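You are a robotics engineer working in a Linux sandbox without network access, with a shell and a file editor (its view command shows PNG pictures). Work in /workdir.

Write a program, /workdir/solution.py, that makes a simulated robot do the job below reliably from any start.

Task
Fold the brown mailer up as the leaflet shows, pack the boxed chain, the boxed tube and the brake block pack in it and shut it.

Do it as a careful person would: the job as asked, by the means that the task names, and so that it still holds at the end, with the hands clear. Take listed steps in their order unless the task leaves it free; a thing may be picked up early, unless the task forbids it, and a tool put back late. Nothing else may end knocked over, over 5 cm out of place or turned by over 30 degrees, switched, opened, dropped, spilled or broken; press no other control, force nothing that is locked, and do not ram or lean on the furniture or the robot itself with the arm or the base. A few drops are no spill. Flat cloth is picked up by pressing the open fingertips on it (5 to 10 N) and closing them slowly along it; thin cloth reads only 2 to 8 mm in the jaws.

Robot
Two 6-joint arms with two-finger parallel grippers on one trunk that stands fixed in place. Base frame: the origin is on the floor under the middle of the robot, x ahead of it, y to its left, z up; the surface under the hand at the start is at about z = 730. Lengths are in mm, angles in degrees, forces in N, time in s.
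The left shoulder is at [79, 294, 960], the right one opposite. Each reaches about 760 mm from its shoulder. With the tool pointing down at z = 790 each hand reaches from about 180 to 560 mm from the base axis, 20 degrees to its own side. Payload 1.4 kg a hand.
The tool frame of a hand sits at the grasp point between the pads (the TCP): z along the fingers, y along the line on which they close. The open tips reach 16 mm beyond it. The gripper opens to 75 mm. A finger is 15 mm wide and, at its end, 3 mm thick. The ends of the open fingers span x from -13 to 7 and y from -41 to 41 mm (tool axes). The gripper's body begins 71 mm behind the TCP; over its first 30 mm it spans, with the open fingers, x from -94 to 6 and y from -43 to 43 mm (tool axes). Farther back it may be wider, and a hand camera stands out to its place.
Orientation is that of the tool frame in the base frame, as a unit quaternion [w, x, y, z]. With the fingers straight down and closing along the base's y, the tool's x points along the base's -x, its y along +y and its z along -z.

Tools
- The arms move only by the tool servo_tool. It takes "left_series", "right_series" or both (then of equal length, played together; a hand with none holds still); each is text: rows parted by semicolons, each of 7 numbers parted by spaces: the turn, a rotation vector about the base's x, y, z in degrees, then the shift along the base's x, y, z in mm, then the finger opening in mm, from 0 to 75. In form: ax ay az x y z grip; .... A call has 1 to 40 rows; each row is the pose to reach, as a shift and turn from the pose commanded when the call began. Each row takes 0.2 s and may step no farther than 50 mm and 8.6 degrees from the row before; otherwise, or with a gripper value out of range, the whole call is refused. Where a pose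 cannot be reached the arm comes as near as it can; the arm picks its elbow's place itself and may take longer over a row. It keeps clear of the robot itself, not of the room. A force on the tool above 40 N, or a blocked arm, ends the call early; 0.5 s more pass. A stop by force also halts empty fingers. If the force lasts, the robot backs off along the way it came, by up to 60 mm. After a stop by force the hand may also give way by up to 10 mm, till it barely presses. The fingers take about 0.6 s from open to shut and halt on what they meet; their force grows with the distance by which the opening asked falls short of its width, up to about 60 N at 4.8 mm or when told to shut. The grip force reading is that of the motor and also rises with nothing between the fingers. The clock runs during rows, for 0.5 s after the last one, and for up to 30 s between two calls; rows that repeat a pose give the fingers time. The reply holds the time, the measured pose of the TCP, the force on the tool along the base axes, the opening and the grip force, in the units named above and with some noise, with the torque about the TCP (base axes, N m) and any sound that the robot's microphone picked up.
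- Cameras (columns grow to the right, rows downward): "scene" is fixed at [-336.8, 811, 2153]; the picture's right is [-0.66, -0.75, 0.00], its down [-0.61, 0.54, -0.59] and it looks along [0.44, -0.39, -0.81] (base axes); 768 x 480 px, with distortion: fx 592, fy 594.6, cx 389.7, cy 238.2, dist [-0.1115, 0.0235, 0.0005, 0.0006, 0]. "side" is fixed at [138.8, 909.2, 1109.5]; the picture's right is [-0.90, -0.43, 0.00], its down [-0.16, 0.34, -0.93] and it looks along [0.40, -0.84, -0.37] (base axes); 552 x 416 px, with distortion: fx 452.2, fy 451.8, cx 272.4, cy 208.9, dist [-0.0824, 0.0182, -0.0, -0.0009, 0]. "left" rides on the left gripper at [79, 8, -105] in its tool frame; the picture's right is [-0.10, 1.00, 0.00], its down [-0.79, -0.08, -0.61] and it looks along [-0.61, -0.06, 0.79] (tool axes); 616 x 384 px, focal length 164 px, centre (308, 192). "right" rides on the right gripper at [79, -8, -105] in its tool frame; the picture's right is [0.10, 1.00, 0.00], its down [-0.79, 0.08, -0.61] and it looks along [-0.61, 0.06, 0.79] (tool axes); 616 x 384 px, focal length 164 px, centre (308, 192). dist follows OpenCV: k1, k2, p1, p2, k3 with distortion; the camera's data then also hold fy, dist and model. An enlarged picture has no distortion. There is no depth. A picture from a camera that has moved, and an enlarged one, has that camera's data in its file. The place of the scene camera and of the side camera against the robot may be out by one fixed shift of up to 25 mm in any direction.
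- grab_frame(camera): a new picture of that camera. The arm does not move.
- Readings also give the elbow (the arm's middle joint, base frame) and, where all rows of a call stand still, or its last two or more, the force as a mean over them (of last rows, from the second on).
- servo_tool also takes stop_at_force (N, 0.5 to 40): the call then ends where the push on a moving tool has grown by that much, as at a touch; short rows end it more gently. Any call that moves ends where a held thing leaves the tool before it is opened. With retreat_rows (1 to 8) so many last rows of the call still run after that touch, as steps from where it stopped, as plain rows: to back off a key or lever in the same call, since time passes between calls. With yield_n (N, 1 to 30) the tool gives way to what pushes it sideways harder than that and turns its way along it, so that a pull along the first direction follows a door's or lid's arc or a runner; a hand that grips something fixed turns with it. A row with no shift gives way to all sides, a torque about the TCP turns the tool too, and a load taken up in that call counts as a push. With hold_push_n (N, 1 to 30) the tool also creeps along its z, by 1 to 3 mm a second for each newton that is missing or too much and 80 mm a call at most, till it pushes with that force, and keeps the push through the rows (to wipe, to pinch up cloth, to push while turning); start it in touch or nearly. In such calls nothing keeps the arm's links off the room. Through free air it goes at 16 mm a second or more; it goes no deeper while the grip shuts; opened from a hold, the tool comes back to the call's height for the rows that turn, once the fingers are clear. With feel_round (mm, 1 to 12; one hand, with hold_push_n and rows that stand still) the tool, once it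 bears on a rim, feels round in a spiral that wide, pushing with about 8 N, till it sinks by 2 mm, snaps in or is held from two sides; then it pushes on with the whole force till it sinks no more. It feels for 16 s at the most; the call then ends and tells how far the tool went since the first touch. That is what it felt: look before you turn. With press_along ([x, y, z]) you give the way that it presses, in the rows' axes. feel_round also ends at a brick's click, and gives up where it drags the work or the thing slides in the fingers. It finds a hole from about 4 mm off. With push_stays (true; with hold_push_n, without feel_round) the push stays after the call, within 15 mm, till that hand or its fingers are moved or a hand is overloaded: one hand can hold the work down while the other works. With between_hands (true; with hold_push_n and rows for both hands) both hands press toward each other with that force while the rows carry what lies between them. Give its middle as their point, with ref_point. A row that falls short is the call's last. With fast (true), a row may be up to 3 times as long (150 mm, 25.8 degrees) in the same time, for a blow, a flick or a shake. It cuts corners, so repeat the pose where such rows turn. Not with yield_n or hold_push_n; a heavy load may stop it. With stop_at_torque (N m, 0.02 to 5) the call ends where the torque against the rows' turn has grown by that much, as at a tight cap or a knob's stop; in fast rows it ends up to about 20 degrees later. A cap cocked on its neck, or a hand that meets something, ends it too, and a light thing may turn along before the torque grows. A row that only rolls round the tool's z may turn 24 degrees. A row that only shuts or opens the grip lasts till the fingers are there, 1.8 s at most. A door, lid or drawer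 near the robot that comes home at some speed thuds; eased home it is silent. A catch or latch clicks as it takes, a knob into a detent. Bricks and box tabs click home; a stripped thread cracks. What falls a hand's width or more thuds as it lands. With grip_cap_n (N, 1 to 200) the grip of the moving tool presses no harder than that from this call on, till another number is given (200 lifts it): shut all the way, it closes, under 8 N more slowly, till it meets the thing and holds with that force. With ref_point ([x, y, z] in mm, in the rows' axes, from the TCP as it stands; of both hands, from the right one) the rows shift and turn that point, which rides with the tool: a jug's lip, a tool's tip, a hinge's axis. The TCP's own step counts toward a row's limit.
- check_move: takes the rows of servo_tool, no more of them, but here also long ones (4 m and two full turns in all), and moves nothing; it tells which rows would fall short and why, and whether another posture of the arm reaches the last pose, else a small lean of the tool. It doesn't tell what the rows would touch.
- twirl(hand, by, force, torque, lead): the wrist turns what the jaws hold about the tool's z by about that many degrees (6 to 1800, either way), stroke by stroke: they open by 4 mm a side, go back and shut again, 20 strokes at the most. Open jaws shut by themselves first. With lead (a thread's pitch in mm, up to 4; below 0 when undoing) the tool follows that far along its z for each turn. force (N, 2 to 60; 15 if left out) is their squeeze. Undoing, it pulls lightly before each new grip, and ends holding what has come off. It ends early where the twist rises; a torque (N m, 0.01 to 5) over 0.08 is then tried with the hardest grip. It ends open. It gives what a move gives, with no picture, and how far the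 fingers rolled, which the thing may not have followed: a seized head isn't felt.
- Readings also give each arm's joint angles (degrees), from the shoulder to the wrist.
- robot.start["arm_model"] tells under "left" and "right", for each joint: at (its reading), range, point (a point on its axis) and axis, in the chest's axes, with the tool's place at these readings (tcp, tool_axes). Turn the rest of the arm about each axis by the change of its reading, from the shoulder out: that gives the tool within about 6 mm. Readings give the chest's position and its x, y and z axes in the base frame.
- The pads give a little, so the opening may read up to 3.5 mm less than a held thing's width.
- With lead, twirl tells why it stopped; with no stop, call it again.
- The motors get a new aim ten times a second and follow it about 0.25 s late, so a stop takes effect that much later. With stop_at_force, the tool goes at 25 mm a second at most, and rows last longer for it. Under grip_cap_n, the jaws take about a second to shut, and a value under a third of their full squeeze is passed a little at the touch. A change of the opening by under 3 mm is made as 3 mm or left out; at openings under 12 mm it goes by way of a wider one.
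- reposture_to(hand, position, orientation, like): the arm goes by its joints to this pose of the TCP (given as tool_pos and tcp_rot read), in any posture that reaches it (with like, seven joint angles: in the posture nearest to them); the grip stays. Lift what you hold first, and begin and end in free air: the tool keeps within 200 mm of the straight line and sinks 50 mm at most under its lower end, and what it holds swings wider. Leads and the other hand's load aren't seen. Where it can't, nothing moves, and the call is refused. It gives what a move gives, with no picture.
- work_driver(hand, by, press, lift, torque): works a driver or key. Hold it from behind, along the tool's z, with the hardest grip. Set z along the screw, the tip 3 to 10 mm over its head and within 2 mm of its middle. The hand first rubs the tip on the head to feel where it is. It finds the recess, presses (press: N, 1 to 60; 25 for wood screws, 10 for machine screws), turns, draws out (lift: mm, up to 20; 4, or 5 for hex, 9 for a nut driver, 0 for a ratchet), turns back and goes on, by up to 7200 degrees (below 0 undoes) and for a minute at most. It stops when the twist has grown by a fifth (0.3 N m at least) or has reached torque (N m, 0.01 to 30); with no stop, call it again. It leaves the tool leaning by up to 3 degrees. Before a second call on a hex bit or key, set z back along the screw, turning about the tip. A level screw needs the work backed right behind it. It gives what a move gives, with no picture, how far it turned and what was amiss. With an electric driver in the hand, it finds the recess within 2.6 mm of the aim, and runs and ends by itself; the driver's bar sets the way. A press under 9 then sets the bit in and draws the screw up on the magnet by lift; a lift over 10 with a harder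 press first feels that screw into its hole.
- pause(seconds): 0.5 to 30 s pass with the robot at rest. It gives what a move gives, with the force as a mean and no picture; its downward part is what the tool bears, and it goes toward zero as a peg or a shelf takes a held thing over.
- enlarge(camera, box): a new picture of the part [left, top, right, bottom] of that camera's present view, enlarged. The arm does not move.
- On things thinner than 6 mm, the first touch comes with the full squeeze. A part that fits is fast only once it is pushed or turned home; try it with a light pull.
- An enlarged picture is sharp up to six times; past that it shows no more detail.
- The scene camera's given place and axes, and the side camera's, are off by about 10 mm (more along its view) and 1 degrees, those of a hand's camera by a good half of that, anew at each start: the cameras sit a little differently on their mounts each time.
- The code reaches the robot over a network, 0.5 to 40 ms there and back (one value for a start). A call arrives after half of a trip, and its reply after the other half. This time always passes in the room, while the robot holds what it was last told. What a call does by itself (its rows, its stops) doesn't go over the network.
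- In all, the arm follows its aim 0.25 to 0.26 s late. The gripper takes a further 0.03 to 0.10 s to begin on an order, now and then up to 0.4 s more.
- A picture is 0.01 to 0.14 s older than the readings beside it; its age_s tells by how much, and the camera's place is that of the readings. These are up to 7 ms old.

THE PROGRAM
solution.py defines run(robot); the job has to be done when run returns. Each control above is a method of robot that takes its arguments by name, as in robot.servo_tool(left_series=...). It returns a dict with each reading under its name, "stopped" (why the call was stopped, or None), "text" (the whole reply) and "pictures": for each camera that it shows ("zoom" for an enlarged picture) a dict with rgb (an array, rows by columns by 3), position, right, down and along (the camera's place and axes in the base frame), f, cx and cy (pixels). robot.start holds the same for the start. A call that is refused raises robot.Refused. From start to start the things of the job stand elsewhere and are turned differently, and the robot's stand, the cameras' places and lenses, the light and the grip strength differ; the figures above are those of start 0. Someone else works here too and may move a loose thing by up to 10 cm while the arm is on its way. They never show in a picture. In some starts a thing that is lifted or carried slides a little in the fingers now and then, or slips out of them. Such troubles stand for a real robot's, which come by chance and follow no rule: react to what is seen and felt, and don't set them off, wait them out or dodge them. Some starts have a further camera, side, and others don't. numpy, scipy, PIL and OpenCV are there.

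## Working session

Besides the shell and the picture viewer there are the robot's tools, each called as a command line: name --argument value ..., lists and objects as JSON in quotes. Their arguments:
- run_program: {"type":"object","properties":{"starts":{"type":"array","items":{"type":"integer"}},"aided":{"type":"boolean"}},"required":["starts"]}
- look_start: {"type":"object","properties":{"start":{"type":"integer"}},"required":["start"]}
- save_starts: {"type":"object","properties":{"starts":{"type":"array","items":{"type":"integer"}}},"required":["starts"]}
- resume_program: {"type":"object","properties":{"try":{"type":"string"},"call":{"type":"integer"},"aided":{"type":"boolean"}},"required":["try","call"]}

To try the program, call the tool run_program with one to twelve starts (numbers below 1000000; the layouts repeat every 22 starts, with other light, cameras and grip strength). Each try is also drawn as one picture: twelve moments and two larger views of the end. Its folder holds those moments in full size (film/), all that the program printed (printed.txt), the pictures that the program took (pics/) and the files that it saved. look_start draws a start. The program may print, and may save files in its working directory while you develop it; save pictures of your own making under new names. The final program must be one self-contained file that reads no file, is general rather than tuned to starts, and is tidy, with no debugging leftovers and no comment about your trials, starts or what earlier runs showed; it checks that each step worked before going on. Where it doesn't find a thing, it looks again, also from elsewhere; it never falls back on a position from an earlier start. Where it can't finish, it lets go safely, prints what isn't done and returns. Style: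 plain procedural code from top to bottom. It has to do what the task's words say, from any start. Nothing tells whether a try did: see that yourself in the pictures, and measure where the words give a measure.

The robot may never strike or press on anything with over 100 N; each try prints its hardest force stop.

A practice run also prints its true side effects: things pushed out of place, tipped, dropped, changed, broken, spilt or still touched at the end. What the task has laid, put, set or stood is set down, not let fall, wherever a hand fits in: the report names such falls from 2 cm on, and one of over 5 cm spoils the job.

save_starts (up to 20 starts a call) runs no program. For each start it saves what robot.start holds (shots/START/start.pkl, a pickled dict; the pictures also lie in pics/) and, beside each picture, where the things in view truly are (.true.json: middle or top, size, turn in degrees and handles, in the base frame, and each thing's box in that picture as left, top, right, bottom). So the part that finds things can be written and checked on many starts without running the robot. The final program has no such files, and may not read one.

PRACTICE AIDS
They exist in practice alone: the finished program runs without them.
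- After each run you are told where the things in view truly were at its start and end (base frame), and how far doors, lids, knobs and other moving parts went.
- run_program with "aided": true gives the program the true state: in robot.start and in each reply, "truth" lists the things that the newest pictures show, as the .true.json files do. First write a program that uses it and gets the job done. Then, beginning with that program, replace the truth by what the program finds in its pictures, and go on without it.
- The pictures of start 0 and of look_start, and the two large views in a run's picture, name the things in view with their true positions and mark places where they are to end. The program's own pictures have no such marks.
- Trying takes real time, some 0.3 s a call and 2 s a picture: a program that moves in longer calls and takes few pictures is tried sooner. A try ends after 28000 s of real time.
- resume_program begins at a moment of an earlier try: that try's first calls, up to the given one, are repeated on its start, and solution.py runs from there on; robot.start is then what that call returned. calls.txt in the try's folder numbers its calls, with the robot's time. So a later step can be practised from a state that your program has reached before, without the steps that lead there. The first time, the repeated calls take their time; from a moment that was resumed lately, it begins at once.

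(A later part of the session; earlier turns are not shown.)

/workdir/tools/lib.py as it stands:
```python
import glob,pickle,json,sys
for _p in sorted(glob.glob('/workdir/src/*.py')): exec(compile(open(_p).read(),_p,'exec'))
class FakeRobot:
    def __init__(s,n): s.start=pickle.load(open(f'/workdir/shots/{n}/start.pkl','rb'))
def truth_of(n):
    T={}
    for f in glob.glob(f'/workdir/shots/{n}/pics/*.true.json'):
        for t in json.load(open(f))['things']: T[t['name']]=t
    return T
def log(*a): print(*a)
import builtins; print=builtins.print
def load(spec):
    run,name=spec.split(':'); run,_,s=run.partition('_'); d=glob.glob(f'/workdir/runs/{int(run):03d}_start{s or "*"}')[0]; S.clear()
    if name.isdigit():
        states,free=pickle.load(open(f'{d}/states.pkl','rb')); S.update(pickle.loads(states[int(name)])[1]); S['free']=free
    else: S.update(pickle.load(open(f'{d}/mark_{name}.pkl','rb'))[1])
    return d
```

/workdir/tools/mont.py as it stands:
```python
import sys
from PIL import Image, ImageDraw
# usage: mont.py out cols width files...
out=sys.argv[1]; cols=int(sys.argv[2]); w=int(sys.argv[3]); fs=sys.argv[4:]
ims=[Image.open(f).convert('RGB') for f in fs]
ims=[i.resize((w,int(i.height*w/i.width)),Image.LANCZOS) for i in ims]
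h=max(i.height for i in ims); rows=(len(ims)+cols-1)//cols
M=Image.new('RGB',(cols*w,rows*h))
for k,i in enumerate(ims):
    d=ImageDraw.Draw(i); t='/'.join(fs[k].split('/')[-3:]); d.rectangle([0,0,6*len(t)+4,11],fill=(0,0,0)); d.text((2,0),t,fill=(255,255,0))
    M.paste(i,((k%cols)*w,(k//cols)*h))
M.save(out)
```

```bash
cd /workdir && cat src/g_walls.py src/i_lid.py src/z_dev.py
```

```text
# ---------------------------------------------------------------- putting the walls together with both hands
# A side rolls over the ears through these stages: the folds of its outer wall, top and inner wall,
# the inner finger's distance from the last crease, and the outer finger's from the mailer's middle.
ROLL = np.array([(90, 18, 17, 32, 135), (90, 54, 19, 36, 123), (90, 73, 17, 40, 116), (90, 90, 17, 44, 108),
                 (90, 90, 40, 47, 101), (90, 90, 60, 50, 100.5), (90, 90, 72, 52, 100.5), (90, 90, 82, 54, 100.5),
                 (90, 90, 88, 57, 100.5)])
SIGN = {LEFT: -1, RIGHT: 1}


def by_back_ear(side, wall, height, reach, tilt):
    """Holding a back ear by its faces, with the back wall at this angle."""
    v, z = vec(59, HALF_CARD) + height * vec(cos(wall), sin(wall)) + reach * vec(-sin(wall), cos(wall))
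    return over(SIGN[side] * 95, v, z, tilt + wall)


def work_place():
    """Where both hands reach the mailer: its front toward the right arm, clear of other things and the table's edge."""
    points = apply(inv(box_frame()), footprint())

    def spot(angle):
        return vec(60 + 565 * cos(angle), -300 + 565 * sin(angle), angle - 112)

    def margin(angle):
        B = on_table(*spot(angle))
        return min(free_space(apply(B, points[points[:, 2] < 50])), apply(B, [-95, 0, 0])[0] - S["edge"], 30)

    return spot(max(range(53, 58), key=lambda angle: margin(angle) - 2 * angle))


def stand_walls():
    """Raise the back wall, and hold it and the front wall upright with the left hand on their ears."""
    tilt = next((t for t in range(-20, -5, 3) if motors(LEFT, by_back_ear(LEFT, 0, 46, 64, t))[1] > 3), -5)
    angles = np.linspace(max(fold("back wall"), 0), 57 - tilt, 17)
    path = in_reach(LEFT, [by_back_ear(LEFT, a, 38, 35, tilt) for a in angles])
    need(len(path) > 13, "the back wall is out of reach")
    take(LEFT, path[0], 24, 32)
    move(LEFT, path, speed=80, rest=2)
    raised = angles[len(path) - 1]
    expect("back wall", raised, 6)
    expect("lid", 0, 4)
    glance(RIGHT, by_back_ear(RIGHT, raised, 34, 43, 31 - raised) @ frame([0, 0, -70]), 30)
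    place(RIGHT, [by_back_ear(RIGHT, fold("back wall"), 34, 43, 31 - raised)])
    shut_on_card(RIGHT)
    release(LEFT, 24, 70)
    move(RIGHT, [pushing(RIGHT, by_back_ear(RIGHT, 82, 34, 43, 31 - raised), -f * UP) for f in (0, 8)], speed=60, rest=2)
    expect("back wall", 84, 4)
    both = over(-95, 3, 15, 29)
    glance(LEFT, both @ frame([0, 0, -90]), 24)
    place(LEFT, [both], grip=20)
    move(LEFT, [], grip=1.6, rest=3)
    release(RIGHT, 20, 60)
    for force, sink in ((5, 5), (10, 10), (14, 12)):
        move(LEFT, [pushing(LEFT, frame(-sink * UP) @ both, -force * UP)], speed=40, rest=3)
    for name, angle in (("back wall", 90), ("front wall", 86), ("lid", -2)):
        expect(name, angle, 4)


def rolling(side, tilt, outer, top, inner, reach, outside):
    """One fingertip on the inner wall of a side that is folded so, and the other finger outside the mailer."""
    way = outer + top + inner
    point = vec(98.3, HALF_CARD)
    for length, a in ((61, outer), (6.7, outer + top), (59, way), (HALF_CARD, way - 90), (reach - 59, max(way, 103))):
        point += length * vec(cos(a), sin(a))
    u = point[0] + np.interp(way, [125, 160], [3, 0])
    width = np.clip(outside - u, 0, 66)
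    return over(SIGN[side] * (u + width / 2), -22, point[1], tilt - np.interp(u, [160, 200], [0, 10])), width


def roll_side(side, tilt):
    """Raise a side, wrap it over the ears and work its tabs into their slots."""
    s, clicks = SIGN[side], S["clicks"]
    glance(side, over(s * 80, -30, 125, tilt), 40)
    flat = [fold(side + part) for part in (" outer wall", " wall top", " inner wall")] + [40, 125]
    stages = np.vstack([np.linspace(flat, ROLL[0], 16)] + [np.linspace(a, b, 6)[1:] for a, b in zip(ROLL, ROLL[1:])])
    rows = [rolling(side, tilt, *stage) for stage in stages]
    outside = frame(12 * s * box_frame()[:3, 0]) @ rows[0][0]
    move(side, [frame(55 * UP) @ outside, outside], grip=0, rest=1)
    play(side, rows[:16] + rows[15:16])
    play(side, rows[16:36])
    play(side, rows[36:] + rows[-1:])
    move(side, [], grip=7, rest=1)
    for opening, v in ((9, -10), (7, -10), (9, -25), (8, 5)):
        move(side, [], grip=26, rest=1)
        if S["clicks"] >= clicks + 2:
            break
        place(side, [over(s * 95, v, 32, tilt)])
        move(side, [], grip=opening, rest=2)
        move(side, [over(s * 95, v, 14, tilt)], speed=20, rest=2)
    for part, angle in ((" outer wall", 90), (" wall top", 81), (" inner wall", 98)):
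        expect(side + part, angle, 1)
    for part in (" front ear", " back ear"):
        expect(side + part, 90, 0)


def to_work_place():
    bring_to(work_place(), 14)
    park(LEFT)
    loosen(RIGHT, (4, 4, 1))
    for view in ((60, -40, 150, 30), (0, -50, 130, 35)):
        look(RIGHT, [view], drift=(0.5, 0.5, 0.2))
    park(RIGHT)
    look(LEFT, drift=(0.5, 0.5, 0.2))


def join_walls():
    roll_side(RIGHT, 28)
    wall = over(95, 2, 9, 26)
    place(RIGHT, [wall], grip=26)
    move(RIGHT, [], grip=5, rest=1)
    move(RIGHT, [pushing(RIGHT, wall, -12 * UP)], rest=2)
    release(LEFT, 14, 70)
    roll_side(LEFT, 22)
    release(LEFT, 30, 80)
    release(RIGHT, 30, 80)
    park(RIGHT)
    for name, angle in (("back wall", 89), ("front wall", 87), ("lid", 0)):
        expect(name, angle, 3)
    look(LEFT, FROM_FRONT)
# ---------------------------------------------------------------- shutting the lid with the left hand
FROM_SIDE = [(70, -20, 190, 0, 11, 90), (-70, -20, 190, 0, -11, -90), (0, -70, 130, 35)]
SHUTTING_PLACE = vec(426, 145, -113)


def lid_frame(angle):
    """On the lid's hinge: z leads along the lid, y out of its top."""
    return box_frame() @ frame([0, 59, 62.5], turn([1, 0, 0], angle))


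def by_wing(s, angle, tilt):
    """Holding a wing of the upright lid by its faces, from above and outside."""
    wing = lid_frame(0) @ frame([s * 87.4, 0, 71], turn(UP, -s * angle))
    return wing @ frame([s * 38, 0, 0], axes([-s * sin(tilt), 0, -cos(tilt)], [s, 0, 0]))


def tuck_frame(angle, u=0.0):
    return lid_frame(0) @ frame([u, 0, 114.3], turn([1, 0, 0], angle))


def by_tuck(angle):
    """Holding the upright lid's tuck flap by its faces."""
    return tuck_frame(angle) @ frame([0, 0, 32], axes(-UP, [1, 0, 0]))


def one_finger(point, lean, width, force):
    """A row with the front fingertip at a point, exerting a force; with a width below 0, the rear one."""
    T = frame(point, over(0, 0, 0, lean, 0, 90)[:3, :3]) @ frame([0, -width / 2, 0])
    return pushing(LEFT, T, force, [0, width / 2, 0]), abs(width)


def astride_tuck(angle, reach, lean, spare, force):
    """One fingertip on the tuck flap, pushing toward the lid's hinge, and the other behind the upright lid."""
    point = apply(tuck_frame(angle, 25), [0, HALF_CARD, reach])
    width = min((reach * sin(angle) + HALF_CARD * (1 - cos(angle))) / cos(lean) + spare, 75)
    return one_finger(point, lean, width, force * unit(apply(lid_frame(0), [25, 0, 0]) - point))


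def on_lid(angle, back, lean, width, force):
    """The rear fingertip on the lid, this far behind its front edge."""
    lid = lid_frame(angle)
    return one_finger(apply(lid, [15, HALF_CARD, 114.3 - back]), lean, -width, -force * lid[:3, 1])


def go_through(row, stages, steps, **options):
    rows = [row(*stage) for a, b in zip(stages, stages[1:]) for stage in [*np.linspace(a, b, steps + 1)[1:], b, b]]
    play(LEFT, rows, **options)


def turn_wing(side, top):
    name, s = side + " lid wing", SIGN[side]
    angles = np.linspace(max(fold(name), 28), top, 16)
    tilt = next((t for t in (68, 64, 60) if motors(LEFT, [by_wing(s, a, t) @ frame([0, 0, -25]) for a in angles])[1].min() > 4), 56)
    path = in_reach(LEFT, [by_wing(s, a, tilt) for a in angles])
    need(path, "the wing is out of reach")
    take(LEFT, path[0], 56 if fold(name) < 50 else 34, 34)
    move(LEFT, path, speed=50, rest=2)
    wait(12)
    move(LEFT, [by_wing(s, a, tilt) for a in np.linspace(angles[len(path) - 1], 93, 6)], rest=1)
    release(LEFT, 20, 40)
    expect(name, KEPT * (top - 10), 8)
    expect("lid", None, 4)


def turn_tuck():
    T = by_tuck(max(fold("tuck flap"), 12))
    travel(LEFT, T @ frame([0, -10, -34]), 110, 50)
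    place(LEFT, [T @ frame([0, -8, 0])])
    move(LEFT, [T], grip=20, rest=1)
    shut_on_card(LEFT)
    move(LEFT, in_reach(LEFT, [by_tuck(a) for a in np.linspace(max(fold("tuck flap"), 12), 76, 16)]), speed=50, rest=2)
    wait(8)
    move(LEFT, [by_tuck(a) for a in (64, 56, 47)], rest=1)
    release(LEFT, 24, 40)
    expect("tuck flap", 44, 6)
    expect("lid", None, 4)


def squeeze_tuck(top):
    stages = [(42, 44, 10, 20, 0), (80, 43, 8, 12, 3), (115, 42, 4, 4, 4), (top, 42, 0, 0, 4)]
    T, width = astride_tuck(*stages[0])
    travel(LEFT, frame(20 * UP) @ T, 200, width)
    place(LEFT, [T])
    go_through(astride_tuck, stages, 8)
    wait(12)
    go_through(astride_tuck, [stages[-1], (115, 42, 2, 6, 2), (60, 42, 2, 18, 0)], 5)
    expect("tuck flap", KEPT * top, 6)
    expect("lid", None, 4)


def bend_lid():
    stages = [(-4, 12, 2, 75, 0), (20, 14, 12, 75, 1.5), (45, 16, 20, 75, 2), (66, 18, 20, 75, 2)]
    travel(LEFT, on_lid(-5, -10, 2, 75, 0)[0], 200, 75)
    go_through(on_lid, stages[:1] + stages, 8, grip_cap_n=10)
    wait(8)
    go_through(on_lid, [stages[-1], (33, 16, 20, 75, 0)], 4)
    move(LEFT, [frame(80 * UP) @ aim(LEFT)])
    expect("lid", 30, 6)
    expect("tuck flap", None, 4)


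def tuck_in():
    """Lower the lid with one finger, while the other steers the tuck flap in behind the front wall."""
    now = min(fold("lid"), 48)
    stages = [(now - 5, 33, 10, 75, 0), (now, 34, 10, 75, 1), (50, 35, 19, 75, 3), (50, 35, 19, 40, 3), (60, 35, 29, 40, 3),
              (69, 35, 38, 40, 3), (71, 35, 24, 46, 3), (73, 35, 15, 62, 3), (80, 35, 5, 70, 3), (90, 35, 5, 70, 3),
              (90, 35, 5, 70, 9)]
    travel(LEFT, on_lid(now - 8, 0, 10, 75, 0)[0], 160, 75)
    place(LEFT, [on_lid(*stages[0])[0]])
    go_through(on_lid, stages[:6], 6, grip_cap_n=10)
    go_through(on_lid, stages[5:], 5)
    wait(10)
    move(LEFT, [frame(z * UP) @ pose(LEFT) for z in (0, 60)], speed=50, grip_cap_n=200)
    expect("lid", 88, 6)
    expect("tuck flap", 90, 4)


def crease_lid():
    look(LEFT, FROM_FRONT)
    bring_to(SHUTTING_PLACE, 16, FROM_FRONT, lift=0, opening=18)
    for side in HANDS:
        wing = side + " lid wing"
        for top in (152, 156, 160, 160):
            if fold(wing) < 87:
                bring_to(SHUTTING_PLACE, 24, FROM_FRONT, lift=0, opening=18)
                work_fold(wing, 87, lambda attempt: turn_wing(side, top), 1, FROM_SIDE)
        need(fold(wing) > 80, f"the {wing} springs back")
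    bring_to(SHUTTING_PLACE, 24, FROM_FRONT, lift=0, opening=18)
    need(work_fold("tuck flap", 34, lambda attempt: turn_tuck(), 3, FROM_SIDE), "the tuck flap does not bend")
    work_fold("tuck flap", 80, lambda attempt: squeeze_tuck(150 + 3 * attempt), 3, FROM_SIDE)


def shut_lid():
    need(work_fold("lid", 20, lambda attempt: bend_lid(), 3, FROM_SIDE), "the lid does not bend")
    need(work_fold("lid", 85, lambda attempt: tuck_in(), 3, FROM_SIDE), "the lid does not stay shut")


# ---------------------------------------------------------------- dev helpers
import pickle, time, traceback, sys, warnings
from PIL import Image
warnings.simplefilter('ignore')
np.set_printoptions(precision=1, suppress=True, linewidth=200)
DEV = dict(n=0, calls=[], truth={}, t0=time.time(), simt=0, base=0, said={}, merits=[], k=0, states={})
L, R = HANDS
ab = lambda k: ''.join(w[0] for w in k.split()).upper() if k != 'lid' else 'LID'
I_ = lambda a: ','.join(str(round(x)) for x in a)
ncall = lambda: DEV['base'] + len(DEV['calls'])


def log(*a, file='log.txt'):
    for name in {file, 'trace.txt'}:
        with open(name, "a") as f: f.write(f"[{ncall()} {DEV['simt']:.0f}s] " + ' '.join(map(str, a)) + '\n')


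def print(*a): log('PRINT', *a)


def remember():
    DEV['states'][ncall()] = pickle.dumps((ncall(), {k: v for k, v in S.items() if k not in ('robot', 'free')}))


def where():
    names = [f.name for f in traceback.extract_stack() if f.filename.endswith('solution.py')]
    return '>'.join([n for n in names if n not in ('run', 'main', 'call', 'where', 'play', 'move', '<lambda>', 'work_fold', 'fit_mailer', 'wrapped', '<genexpr>')][-2:])


def st(t, h=L, file='log.txt'):
    M = box_frame(); T = inv(M) @ pose(h); now = angles().split(); old = DEV['said']; key = lambda a: a.split('=')[0] if '=' in a else 'M'
    new = [a for a in now if old.get(key(a)) != a]; old.update({key(a): a for a in now})
    log(t, h[0], '@' + I_(T[:3, 3]), 'z' + I_(np.degrees(np.arcsin(T[:2, 2]))), 'F' + I_(S[h]['force'] @ M[:3, :3]), f"w{S[h]['width']} g{S[h]['squeeze']:.0f}", *new, file=file)


class Spy:
    def __init__(self, robot):
        self.r = robot; self.start = robot.start; self.Refused = robot.Refused
        self.keep("start", {}, robot.start); DEV['calls'].clear()
        DEV['cams'] = dict(robot.start.get('pictures', {}))
    def keep(self, name, kw, r):
        for t in r.get("truth", []): DEV["truth"][t["name"].replace("brown mailer ", "")] = dict(t, call=len(DEV['calls']) + 1)
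        DEV['simt'] = r.get('time', DEV['simt'])
        DEV['last'] = r
        DEV["calls"].append((name, kw, {k: v for k, v in r.items() if k not in ("pictures", "text")}))
        if r.get('stopped'): log('STOPPED', where(), r['stopped'])
        for k in r:
            if not (k.startswith(('left_', 'right_', 'chest')) or 'joints allow' in k or k in ('stopped', 'text', 'time', 'truth', 'pictures', 'taken', 'arm_model', 'stops so far') or k.startswith('stopped in')) and name not in ('check_move', 'enlarge', 'start', 'grab_frame'): log('NOTE', k, r[k])
    def __getattr__(self, name):
        def call(**kw):
            remember()
            r = getattr(self.r, name)(**kw); self.keep(name, kw, r)
            if name in ('servo_tool', 'pause'):
                DEV['hand'] = R if 'right_series' in kw else L if 'left_series' in kw else DEV.get('hand', L)
                c = S['clicks']; note(r); S['clicks'] = c; st(where(), DEV['hand'], 'trace.txt')
            return r
        return call


def dev_proj(p, X):
    d = np.array(X) - p['position']
    x = d @ p['right'] / (d @ p['along']); y = d @ p['down'] / (d @ p['along'])
    k = p.get('dist', [0] * 5); r2 = x * x + y * y; s = 1 + k[0] * r2 + k[1] * r2 * r2
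    return np.array([p['cx'] + p['f'] * x * s, p['cy'] + p.get('fy', p['f']) * y * s]), d @ p['along']


def snap(name, X=(0, 0, 40), half=150, cam='side'):
    if cam not in DEV['cams']:
        DEV['cams'][cam] = S['robot'].grab_frame(camera=cam)['pictures'][cam]
    p = DEV['cams'][cam]; c, d = dev_proj(p, apply(box_frame(), X)); H, W = p['rgb'].shape[:2]
    h = min(half * p['f'] / d, H / 2 - 1); w = h * W / H
    c = np.clip(c, [w, h], [W - w, H - h])
    z = S['robot'].enlarge(camera=cam, box=[int(c[0] - w), int(c[1] - h), int(c[0] + w), int(c[1] + h)])
    Image.fromarray(z['pictures']['zoom']['rgb']).save(f"s{DEV['n']:02d}_{name}.png"); DEV['n'] += 1


def true_box():
    m = DEV['truth']['brown mailer']
    return frame([m['centre'][0], m['centre'][1], TABLE], turn(UP, m['yaw']))


def angles():
    n = len(DEV['calls']); m = DEV['truth'].get('brown mailer')
    if not m: return ''
    return f"M{m['centre'][0]:.0f},{m['centre'][1]:.0f},{m['yaw']:.0f}{',t%d' % m['tilt'] if m.get('tilt') else ''}{'' if m['call']>=n else '?'} " + ' '.join(f"{ab(k)}={t['now']:.0f}" for k, t in sorted(DEV['truth'].items()) if 'now' in t and t['call'] >= n and (abs(t['now']) > 1.5 or ab(k) in DEV['said']))


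def dev_merit(p, im, x, w, m, inner=merit):
    v = inner(p, im, x, w, m); DEV['merits'].append(f'{m.sum():.0f}/{len(m)}:{v:.2f}'); return v
merit = dev_merit


def dev_fit(p, *a, inner=fit_mailer):
    x0, d0 = S['x'].copy(), S['doubt'].copy(); DEV['merits'].clear(); ok = inner(p, *a); T = DEV['truth']; n = len(DEV['calls'])
    if not p.get('kept'):
        p['kept'] = 1; q = dict(p, rgb=cv2.imencode('.png', p['rgb'])[1])
        pickle.dump(dict(p=q, x=x0, doubt=d0, truth=T, chain=S[p['hand']]['chain'], call=n, args=a), open(f"look{ncall():04d}.pkl", 'wb'))
    m = T.get('brown mailer'); err = S['x'][30:33] - ([*m['centre'][:2], m['yaw']] if m else 0); err[2] = (err[2] + 180) % 360 - 180
    changed = [f"{ab(k)}={fold(k):.0f}" for k, v in zip(FOLDS, DEV.get('folds', np.zeros(16))) if abs(fold(k) - v) > 1.5]; DEV['folds'] = S['x'][33:49].copy()
    bad = [f"!{ab(k)}{fold(k):.0f}/{T[k]['now']:.0f}" for k in FOLDS if k in T and T[k]['call'] >= n - 1 and abs(T[k]['now'] - fold(k)) > 5]
    log('fit', where().replace('>dev_fit', ''), p['hand'][0], 'ok' if ok else 'FAILED', *DEV['merits'], ('err' if m else 'at') + I_(err), *changed, *bad)
    return ok
fit_mailer = dev_fit


def mark(name):
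    log('MARK', name, 'real', round(time.time() - DEV['t0']), angles())
    pickle.dump((ncall(), {k: v for k, v in S.items() if k != 'robot'}), open(f'mark_{name}.pkl', 'wb'))


def resume(robot):
    import base64, zlib
    n, state = pickle.loads(zlib.decompress(base64.b64decode(RESUME)))
    S.clear(); S.update(state); S['robot'] = robot; DEV['base'] = n; c = S['clicks']; note(robot.start); S['clicks'] = c


def overlay(picture, x=None):
    x = S['x'] if x is None else x
    im = picture['rgb'].astype(np.float32); im = np.clip(im * 150 / np.median(im[:200, :, 0]), 0, 255).astype(np.uint8)
    C = camera(picture, x); X = line_points(x, LINE_ENDS); hid = hidden(X.mean(1), C[:3, 3], panel_frames(x))
    for p in project(picture, C, X)[~hid]:
        if abs(p).max() > 3000: continue
        a, b = p[0] * .75 + p[1] * .25, p[0] * .25 + p[1] * .75
        cv2.line(im, tuple((a * 16).round().astype(int).tolist()), tuple((b * 16).round().astype(int).tolist()), (0, 255, 255), 1, cv2.LINE_AA, 4)
    return im


def main(robot):
    resume(robot) if RESUME_AT else begin(robot)
    for name in STAGES.split(','):
        globals()[name](); mark(name)
        if name == 'survey':
            log('edge', S['edge'], S['x'][:15], S['x'][15:30]); Image.fromarray(np.clip(S['free'][::-1, ::-1] * 3, 0, 255).astype(np.uint8)).save('map.png')


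def run(robot):
    spy = Spy(robot)
    try:
        main(spy)
    except Exception:
        log('FAIL ' + ' | '.join(l.strip() for l in traceback.format_exc().splitlines()[5:] if not set(l) <= set(' ~^') and 'File' not in l)[-400:])
    finally:
        pickle.dump(DEV['calls'], open('calls.pkl', 'wb'))
        remember(); pickle.dump((DEV['states'], S.get('free')), open('states.pkl', 'wb'))
        log('real time', round(time.time() - DEV['t0']))


def handsnap(hand, name, box=(231, 125, 385, 221)):
    Image.fromarray(photo(hand, list(box))['rgb'][::-1, ::-1]).save(f"s{DEV['n']:02d}_{name}.png"); DEV['n'] += 1


def dev_spot(p, name, inner=spot_carton):
    ok = inner(p, name); t = DEV['truth'].get(name); n = len(DEV['calls'])
    if 'robot' in S and hasattr(S['robot'], 'keep'):
        if not p.get('kept'):
            p['kept'] = 1; pickle.dump(dict(p=dict(p, rgb=cv2.imencode('.png', p['rgb'])[1]), x=S['x'], doubt=S['doubt'], truth=DEV['truth'], chain=S[R]['chain'], call=n), open(f"look{ncall():04d}.pkl", 'wb'))
        txt = ''
        if ok:
            T = S[name][0]; txt = ('in' + I_(in_mailer(name).mean(0)[:2]) if inside(name) else 'at' + I_(T[:3, 3])) + (' SIDE' if S[name][1][2] > S[name][1][1] else '')
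            if t and t['call'] >= n - 1:
                txt += ' err' + I_(corners(*S[name]).mean(0) - t['centre']) + f",{(rotvec(T[:3, :3])[2] - t['yaw'] + 90) % 180 - 90:.0f}"
                if inside(name): txt += ' true' + I_(apply(inv(true_box()), t['centre'])[:2])
        log('spot', name.split()[-1], txt if ok else 'FAILED')
    return ok
spot_carton = dev_spot
```

```bash
cd /workdir; cat tools/build.py tools/g.sh tools/tr.sh tools/o.py
```

```text
import sys,glob,base64,zlib,pickle
parts=sorted(glob.glob('/workdir/src/*.py'))+[a for a in sys.argv[1:] if a.endswith('.py')]
txt='\n\n'.join(open(p).read() for p in parts)
res=None
for a in sys.argv[1:]:
    if '=' in a: txt+='\n'+a+'\n'
    elif ':' in a:
        run,name=a.split(':'); run,_,st=run.partition('_'); d=glob.glob(f'/workdir/runs/{int(run):03d}_start{st or "*"}')[0]
        if name.isdigit():
            states,free=pickle.load(open(f'{d}/states.pkl','rb')); n,s=pickle.loads(states[int(name)]); s['free']=free; b=pickle.dumps((n,s))
        else: b=open(f'{d}/mark_{name}.pkl','rb').read()
        res=name
        txt+='\nRESUME=%r\n'%base64.b64encode(zlib.compress(b))
        print('resume',d.split('/')[-1],pickle.loads(b)[0])
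    elif not a.endswith('.py'): txt+='\nSTAGES=%r\n'%a
txt+='\nRESUME_AT=%r\n'%res
open('/workdir/solution.py','w').write(txt)
compile(txt,'solution.py','exec')
#!/bin/bash
# g.sh RUN[_start] [-a]: log without good fits; montage of snaps
r=${1%%_*}; s=${1#*_}; [ "$s" = "$1" ] && s='*'
for d in /workdir/runs/$(printf %03d $r)_start$s; do echo "== ${d##*/}"
if [ "$2" = -a ]; then grep -v "fit calibrate.* ok" $d/log.txt; else grep -v "fit .* ok\|left the tool\|\] edge" $d/log.txt; fi | sed 's/ fit//; s/globals()\[name\](); mark(name) | //; s/; the commanded pose is now the measured one//' | cut -c1-${W:-170}
ls $d/s[0-9][0-9]_*.png >/dev/null 2>&1 && python3 /workdir/tools/mont.py /workdir/v/a.png ${C:-3} ${P:-450} $d/s[0-9][0-9]_*.png; done; true
#!/bin/bash
# tr.sh RUN_start from to
r=${1%%_*}; s=${1#*_}
awk -v a=$2 -v b=$3 '{n=substr($1,2)+0; if(n>=a&&n<=b) print}' /workdir/runs/$(printf %03d $r)_start$s/trace.txt | sed 's/ [0-9]*s\] / /; s/^\[//; s/>dev_fit//; s/ (the readings are from after the stop)//' | grep -v "NOTE stopped\|PRINT.*stopped" | cut -c1-${W:-150}
# o.py RUN_start call...: picture with the prior (x) of a look, and with true folds
exec(open('/workdir/tools/lib.py').read())
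def load_look(run,n):
    r,s=run.split('_'); d=glob.glob(f'/workdir/runs/{int(r):03d}_start{s}')[0]; k=pickle.load(open(f'{d}/look{int(n):04d}.pkl','rb'))
    load(f'{run}:{n}'); p=k['p']; p['rgb']=cv2.imdecode(p['rgb'],1); return p,k
if __name__=='__main__':
    ims=[]
    for n in sys.argv[2:]:
        p,k=load_look(sys.argv[1],n); ims.append(overlay(p))
    if len(ims)%2: ims.append(ims[0]*0)
    Image.fromarray(np.vstack([np.hstack(ims[i:i+2]) for i in range(0,len(ims),2)])).save('/workdir/v/a.png')
```

```bash
cd /workdir && W=190 tools/tr.sh 85_8 270 340; cat tools/lib.py tools/ed.py tools/d1.py
```

```text
270 fit look l ok 107/128:0.35 err-4,11,1 LLW=17
271 park>travel l @-283,46,200 z-1,0 F0,6,1 w74.6 g0
272 look>travel r @59,-41,151 z0,30 F2,-8,-1 w74.9 g0
273 fit look r ok 88/117:0.26 err-4,10,1 LLW=2 RLW=3
274 look>travel r @-1,-51,131 z-1,35 F4,-6,-1 w74.9 g0
275 fit look r ok 85/106:0.31 err-4,10,1
276 park>travel r @434,-397,201 z0,0 F4,2,1 w74.9 g0
277 look>travel l @0,-12,162 z0,10 F-2,-1,0 w74.6 g0
278 fit look l ok 107/124:0.36 err-4,10,1
278 MARK to_work_place real 1014 M405,146,-59 BW=-0 FW=77 LBE=90 LFE=88 LIW=1 LOW=30 LWT=1 RBE=93 RFE=89 ROW=30 RWT=1
279 take>travel l @-98,108,69 z0,-20 F-4,-8,1 w24.4 g0
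280 take>place l @-97,98,37 z0,-20 F2,4,1 w24.4 g0
281 take>place l @-94,97,37 z0,-20 F1,5,0 w24.4 g0
282 take>shut_on_card l @-95,96,36 z0,-20 F4,9,1 w2.0 g57 M403,146,-60
283 stand_walls l @-93,36,48 z0,58 F-2,-2,9 w2.0 g58 M407,146,-61 BW=78 LBE=91
284 glance>travel r @94,-13,108 z0,31 F0,-1,2 w30.4 g0 M407,147,-60
285 fit glance r ok 58/78:0.24 err-3,9,1 BW=77
286 stand_walls>place r @95,22,46 z-1,31 F1,-7,2 w30.4 g0 M408,147,-60
287 stand_walls>place r @95,25,44 z0,31 F2,-10,3 w30.4 g0
288 stand_walls>shut_on_card r @94,25,44 z0,31 F2,-6,1 w2.0 g58 LBE=90 RBE=90
289 stand_walls>release l @-96,32,49 z-1,58 F-3,-4,8 w2.0 g59 LBE=91
290 stand_walls>release l @-95,33,49 z-1,58 F-2,-1,0 w24.1 g0 LBE=90
291 stand_walls>release l @-89,-25,85 z0,58 F2,1,-3 w24.1 g0
292 stand_walls r @94,20,39 z0,36 F1,-1,7 w2.0 g58 M409,147,-60
293 stand_walls>glance l @-93,-39,95 z0,29 F1,0,1 w24.1 g0 BW=83
294 fit glance l ok 61/81:0.25 err-6,9,0 BW=82
295 stand_walls>place l @-95,4,17 z0,29 F1,-1,4 w20.1 g0
296 stand_walls>place l @-94,4,15 z0,29 F0,-1,3 w20.1 g0
297 stand_walls l @-94,4,14 z0,29 F-3,-3,2 w2.6 g9 LBE=91 LFE=90
298 stand_walls>release r @95,22,42 z0,36 F-2,8,-1 w2.0 g58 LFE=91
299 stand_walls>release r @95,22,41 z0,36 F1,-3,0 w20.1 g0 LFE=90
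300 stand_walls>release r @93,-10,87 z-1,36 F-1,7,-2 w20.1 g0
301 stand_walls l @-95,2,10 z0,29 F1,-2,10 w2.6 g10 LBE=90
302 stand_walls l @-95,1,5 z0,28 F-1,-1,17 w2.6 g9 LBE=89 LFE=89 LOW=26
303 stand_walls l @-97,0,3 z-1,28 F-2,-5,25 w3.0 g9 LFE=88 LOW=16
303 MARK stand_walls real 1101 M409,147,-60 LBE=89 LFE=88 LIW=1 LOW=16 LWT=1 RBE=90 RFE=89 RIW=1 ROW=30 RWT=1
304 roll_side>glance r @80,-27,127 z0,28 F1,0,1 w39.9 g0 BW=90 FW=83
305 fit glance r ok 44/66:0.16 40/60:0.15 err-7,10,1 FW=83 BW=90 LID=-2 !LOW30/16
306 join_walls>roll_side r @224,-22,53 z0,18 F-1,-10,1 w0.0 g45 LFE=89
307 join_walls>roll_side r @111,-20,100 z0,29 F4,-8,2 w52.5 g0 LOW=15 RFE=90 RIW=11 ROW=90 RWT=16
308 join_walls>roll_side r @77,-18,38 z0,29 F2,-7,5 w46.5 g0 FW=84 LOW=14 RIW=38 RWT=88
309 join_walls>roll_side r @94,-17,18 z0,29 F2,-3,19 w13.5 g14 RIW=103 RWT=70
310 join_walls>roll_side r @95,-17,18 z0,29 F2,-9,18 w8.6 g33 RIW=111 RWT=69
311 join_walls>roll_side r @95,-22,8 z0,28 F1,1,3 w25.7 g0 RIW=109
312 roll_side>place r @94,-9,31 z0,28 F-2,5,-4 w25.7 g0
313 roll_side>place r @95,-10,31 z0,28 F-3,9,-3 w25.7 g0
314 STOPPED roll_side>keep stopped in row 2 (right hand): the held thing left the tool; the commanded pose is now the measured one
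314 join_walls>roll_side r @96,-12,30 z0,27 F-2,2,-1 w12.9 g0 RIW=107 RWT=68
315 join_walls>roll_side r @96,-12,17 z0,28 F1,-6,3 w12.9 g2 LOW=16 RIW=108 RWT=70
316 join_walls>roll_side r @94,-10,17 z0,28 F1,-9,4 w25.7 g0 RFE=89 RIW=99 ROW=89 RWT=68
317 roll_side>place r @93,-10,31 z-1,28 F-1,-2,-3 w25.7 g1 RIW=94 ROW=88 RWT=65
318 roll_side>place r @93,-10,32 z0,28 F-2,7,-2 w25.7 g0
319 join_walls>roll_side r @96,-10,32 z0,28 F-1,0,0 w8.6 g35 LOW=18 RFE=90 RIW=111 ROW=90 RWT=69
320 join_walls>roll_side r @96,-11,27 z0,28 F3,-13,23 w8.6 g35 M409,148,-60 LOW=19
321 join_walls>roll_side r @94,-10,17 z0,28 F2,-7,3 w25.7 g0 RFE=89 RIW=97 ROW=89 RWT=71
322 roll_side>place r @92,-25,31 z0,28 F-3,8,-2 w25.7 g0 M409,147,-60 RIW=92 ROW=88 RWT=67
323 roll_side>place r @93,-24,32 z-1,28 F-3,5,-4 w25.7 g1 RWT=66
324 STOPPED roll_side>keep stopped in row 1 (right hand): the held thing left the tool; the commanded pose is now the measured one
324 join_walls>roll_side r @96,-25,31 z0,28 F-1,3,-1 w12.9 g1 M409,148,-60 LBE=90 LOW=20 RFE=90 RIW=105 ROW=90 RWT=69
325 join_walls>roll_side r @97,-25,31 z0,28 F-3,9,-2 w8.9 g18 LFE=90 LOW=21 RIW=111
326 join_walls>roll_side r @97,-25,17 z0,28 F-1,-1,2 w12.5 g4 M410,148,-60 LOW=22 RIW=108
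327 join_walls>roll_side r @95,-24,16 z0,28 F1,-8,3 w26.1 g0 RFE=89 RIW=100 ROW=89
328 roll_side>place r @95,5,34 z0,28 F2,-10,0 w26.1 g1 M418,151,-56 FW=83 LFE=89 RIW=91 ROW=88 RWT=64
329 roll_side>place r @94,5,32 z0,28 F-1,4,2 w26.1 g1 RWT=66
330 join_walls>roll_side r @96,5,31 z0,28 F2,-9,2 w9.2 g32 M418,153,-56 RFE=90 RIW=111 ROW=90 RWT=69
331 join_walls>roll_side r @97,4,27 z0,28 F2,-10,21 w8.9 g31
332 join_walls>place r @95,5,12 z0,27 F1,-5,2 w26.1 g0 M418,152,-57 RFE=89 RIW=97 ROW=89 RWT=70
333 join_walls>place r @94,4,9 z0,26 F1,-6,3 w26.1 g1
334 join_walls r @96,3,9 z0,26 F-1,7,5 w8.9 g39 M416,153,-57 LBE=91 LFE=90 RFE=90 RIW=112 ROW=90 RWT=69
335 join_walls r @97,0,7 z0,26 F1,1,13 w8.6 g39 RIW=111
336 join_walls>release l @-94,8,7 z-1,30 F0,1,0 w2.6 g15 M416,153,-58
337 join_walls>release l @-92,9,7 z0,30 F0,0,2 w13.9 g0 M416,154,-58 LBE=90 LFE=89
338 join_walls>release l @-90,-27,66 z1,30 F-1,2,-4 w13.9 g0
339 roll_side>glance l @-81,-29,126 z0,22 F3,0,-2 w39.9 g0 BW=83
340 fit glance l ok 48/75:0.14 51/86:0.10 err-5,10,2 LID=5 RBE=90 ROW=91 RWT=81 RIW=98 !BW90/83 !RWT81/69 !RIW98/111
import glob,pickle,json,sys
for _p in sorted(glob.glob('/workdir/src/*.py')): exec(compile(open(_p).read(),_p,'exec'))
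class FakeRobot:
    def __init__(s,n): s.start=pickle.load(open(f'/workdir/shots/{n}/start.pkl','rb'))
def truth_of(n):
    T={}
    for f in glob.glob(f'/workdir/shots/{n}/pics/*.true.json'):
        for t in json.load(open(f))['things']: T[t['name']]=t
    return T
def log(*a): print(*a)
import builtins; print=builtins.print
def load(spec):
    run,name=spec.split(':'); run,_,s=run.partition('_'); d=glob.glob(f'/workdir/runs/{int(run):03d}_start{s or "*"}')[0]; S.clear()
    if name.isdigit():
        states,free=pickle.load(open(f'{d}/states.pkl','rb')); S.update(pickle.loads(states[int(name)])[1]); S['free']=free
    else: S.update(pickle.load(open(f'{d}/mark_{name}.pkl','rb'))[1])
    return d
import re
def sub(f,a,b,n=1):
    p='/workdir/src/'+f+'.py'; s=open(p).read(); assert s.count(a)>=1,(f,a); assert n!=1 or s.count(a)==1,('many',a); open(p,'w').write(s.replace(a,b))
def put(f,txt,after=None):
    """replace (or add) top-level functions"""
    p='/workdir/src/'+f+'.py'; s=open(p).read().rstrip('\n')+'\n\n\n'
    for body in re.split(r'\n\n\n(?=def )',txt.strip('\n')):
        name=re.match(r'def (\w+)',body)[1]; m=re.search(rf'^def {name}\(.*?\n\n\n',s,re.S|re.M)
        if m: s=s[:m.start()]+body+'\n\n\n'+s[m.end():]
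        elif after: m=re.search(rf'^def {after}\(.*?\n\n\n',s,re.S|re.M); s=s[:m.end()]+body+'\n\n\n'+s[m.end():]
        else: s+=body+'\n\n\n'
        after=name
    open(p,'w').write(s.rstrip('\n')+'\n')
def drop(f,*names):
    p='/workdir/src/'+f+'.py'; s=open(p).read().rstrip('\n')+'\n\n\n'
    for name in names:
        s,n=re.subn(rf'^def {name}\(.*?\n\n\n','',s,count=1,flags=re.S|re.M); assert n,name
    open(p,'w').write(s.rstrip('\n')+'\n')
exec(open('/workdir/tools/drylib.py').read())
GAPS='-g' in sys.argv
play0=play
def play(h,P,**o):
    play0(h,P,**o)
    if h==R and P[-1][1]==0 and ('pick' in where() or 'put' in where()): S[h]['width']=S[DEV['name']][1][1]
def patches(p,n): return [0]
def fit_carton(p,patch,T,size,spread): return 0,0,T
em0=expect_moved
def expect_moved(*a): em0(*a); S['x'][30:33]+=rng.normal(size=3)*[6,6,2]
pick0=pick
def pick(n): DEV['name']=n; return pick0(n)
for n in [int(a) for a in sys.argv[1:] if a.isdigit()] or range(20):
    begin(FakeRobot(n)); TT=truth_of(n); m=TT['brown mailer']; S['edge']=EDGE_X[n]; DEV['rows']=0
    rng=np.random.default_rng(n)
    for k in (0,15): S['x'][k:k+6]=rng.normal(size=6)*[1,.5,.7,2,1,2]
    def fit_mailer(*a):
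        if len(a)>2 and a[2]>200: expect('box',[*m['centre'][:2],m['yaw']],1)
        return True
    def spot_carton(p,k):
        if k not in S: S[k]=frame(9*UP)@on_table(*TT[k]['centre'][:2],TT[k]['yaw']),CARTONS[k]
        return True
    try:
        for f in 'survey crease_front crease_sides to_work_place stand_walls join_walls pack crease_lid shut_lid'.split(): globals()[f]()
    except RuntimeError as e: print(f,e)
    print(n,round(DEV['rows']*.2),tight(1))
```

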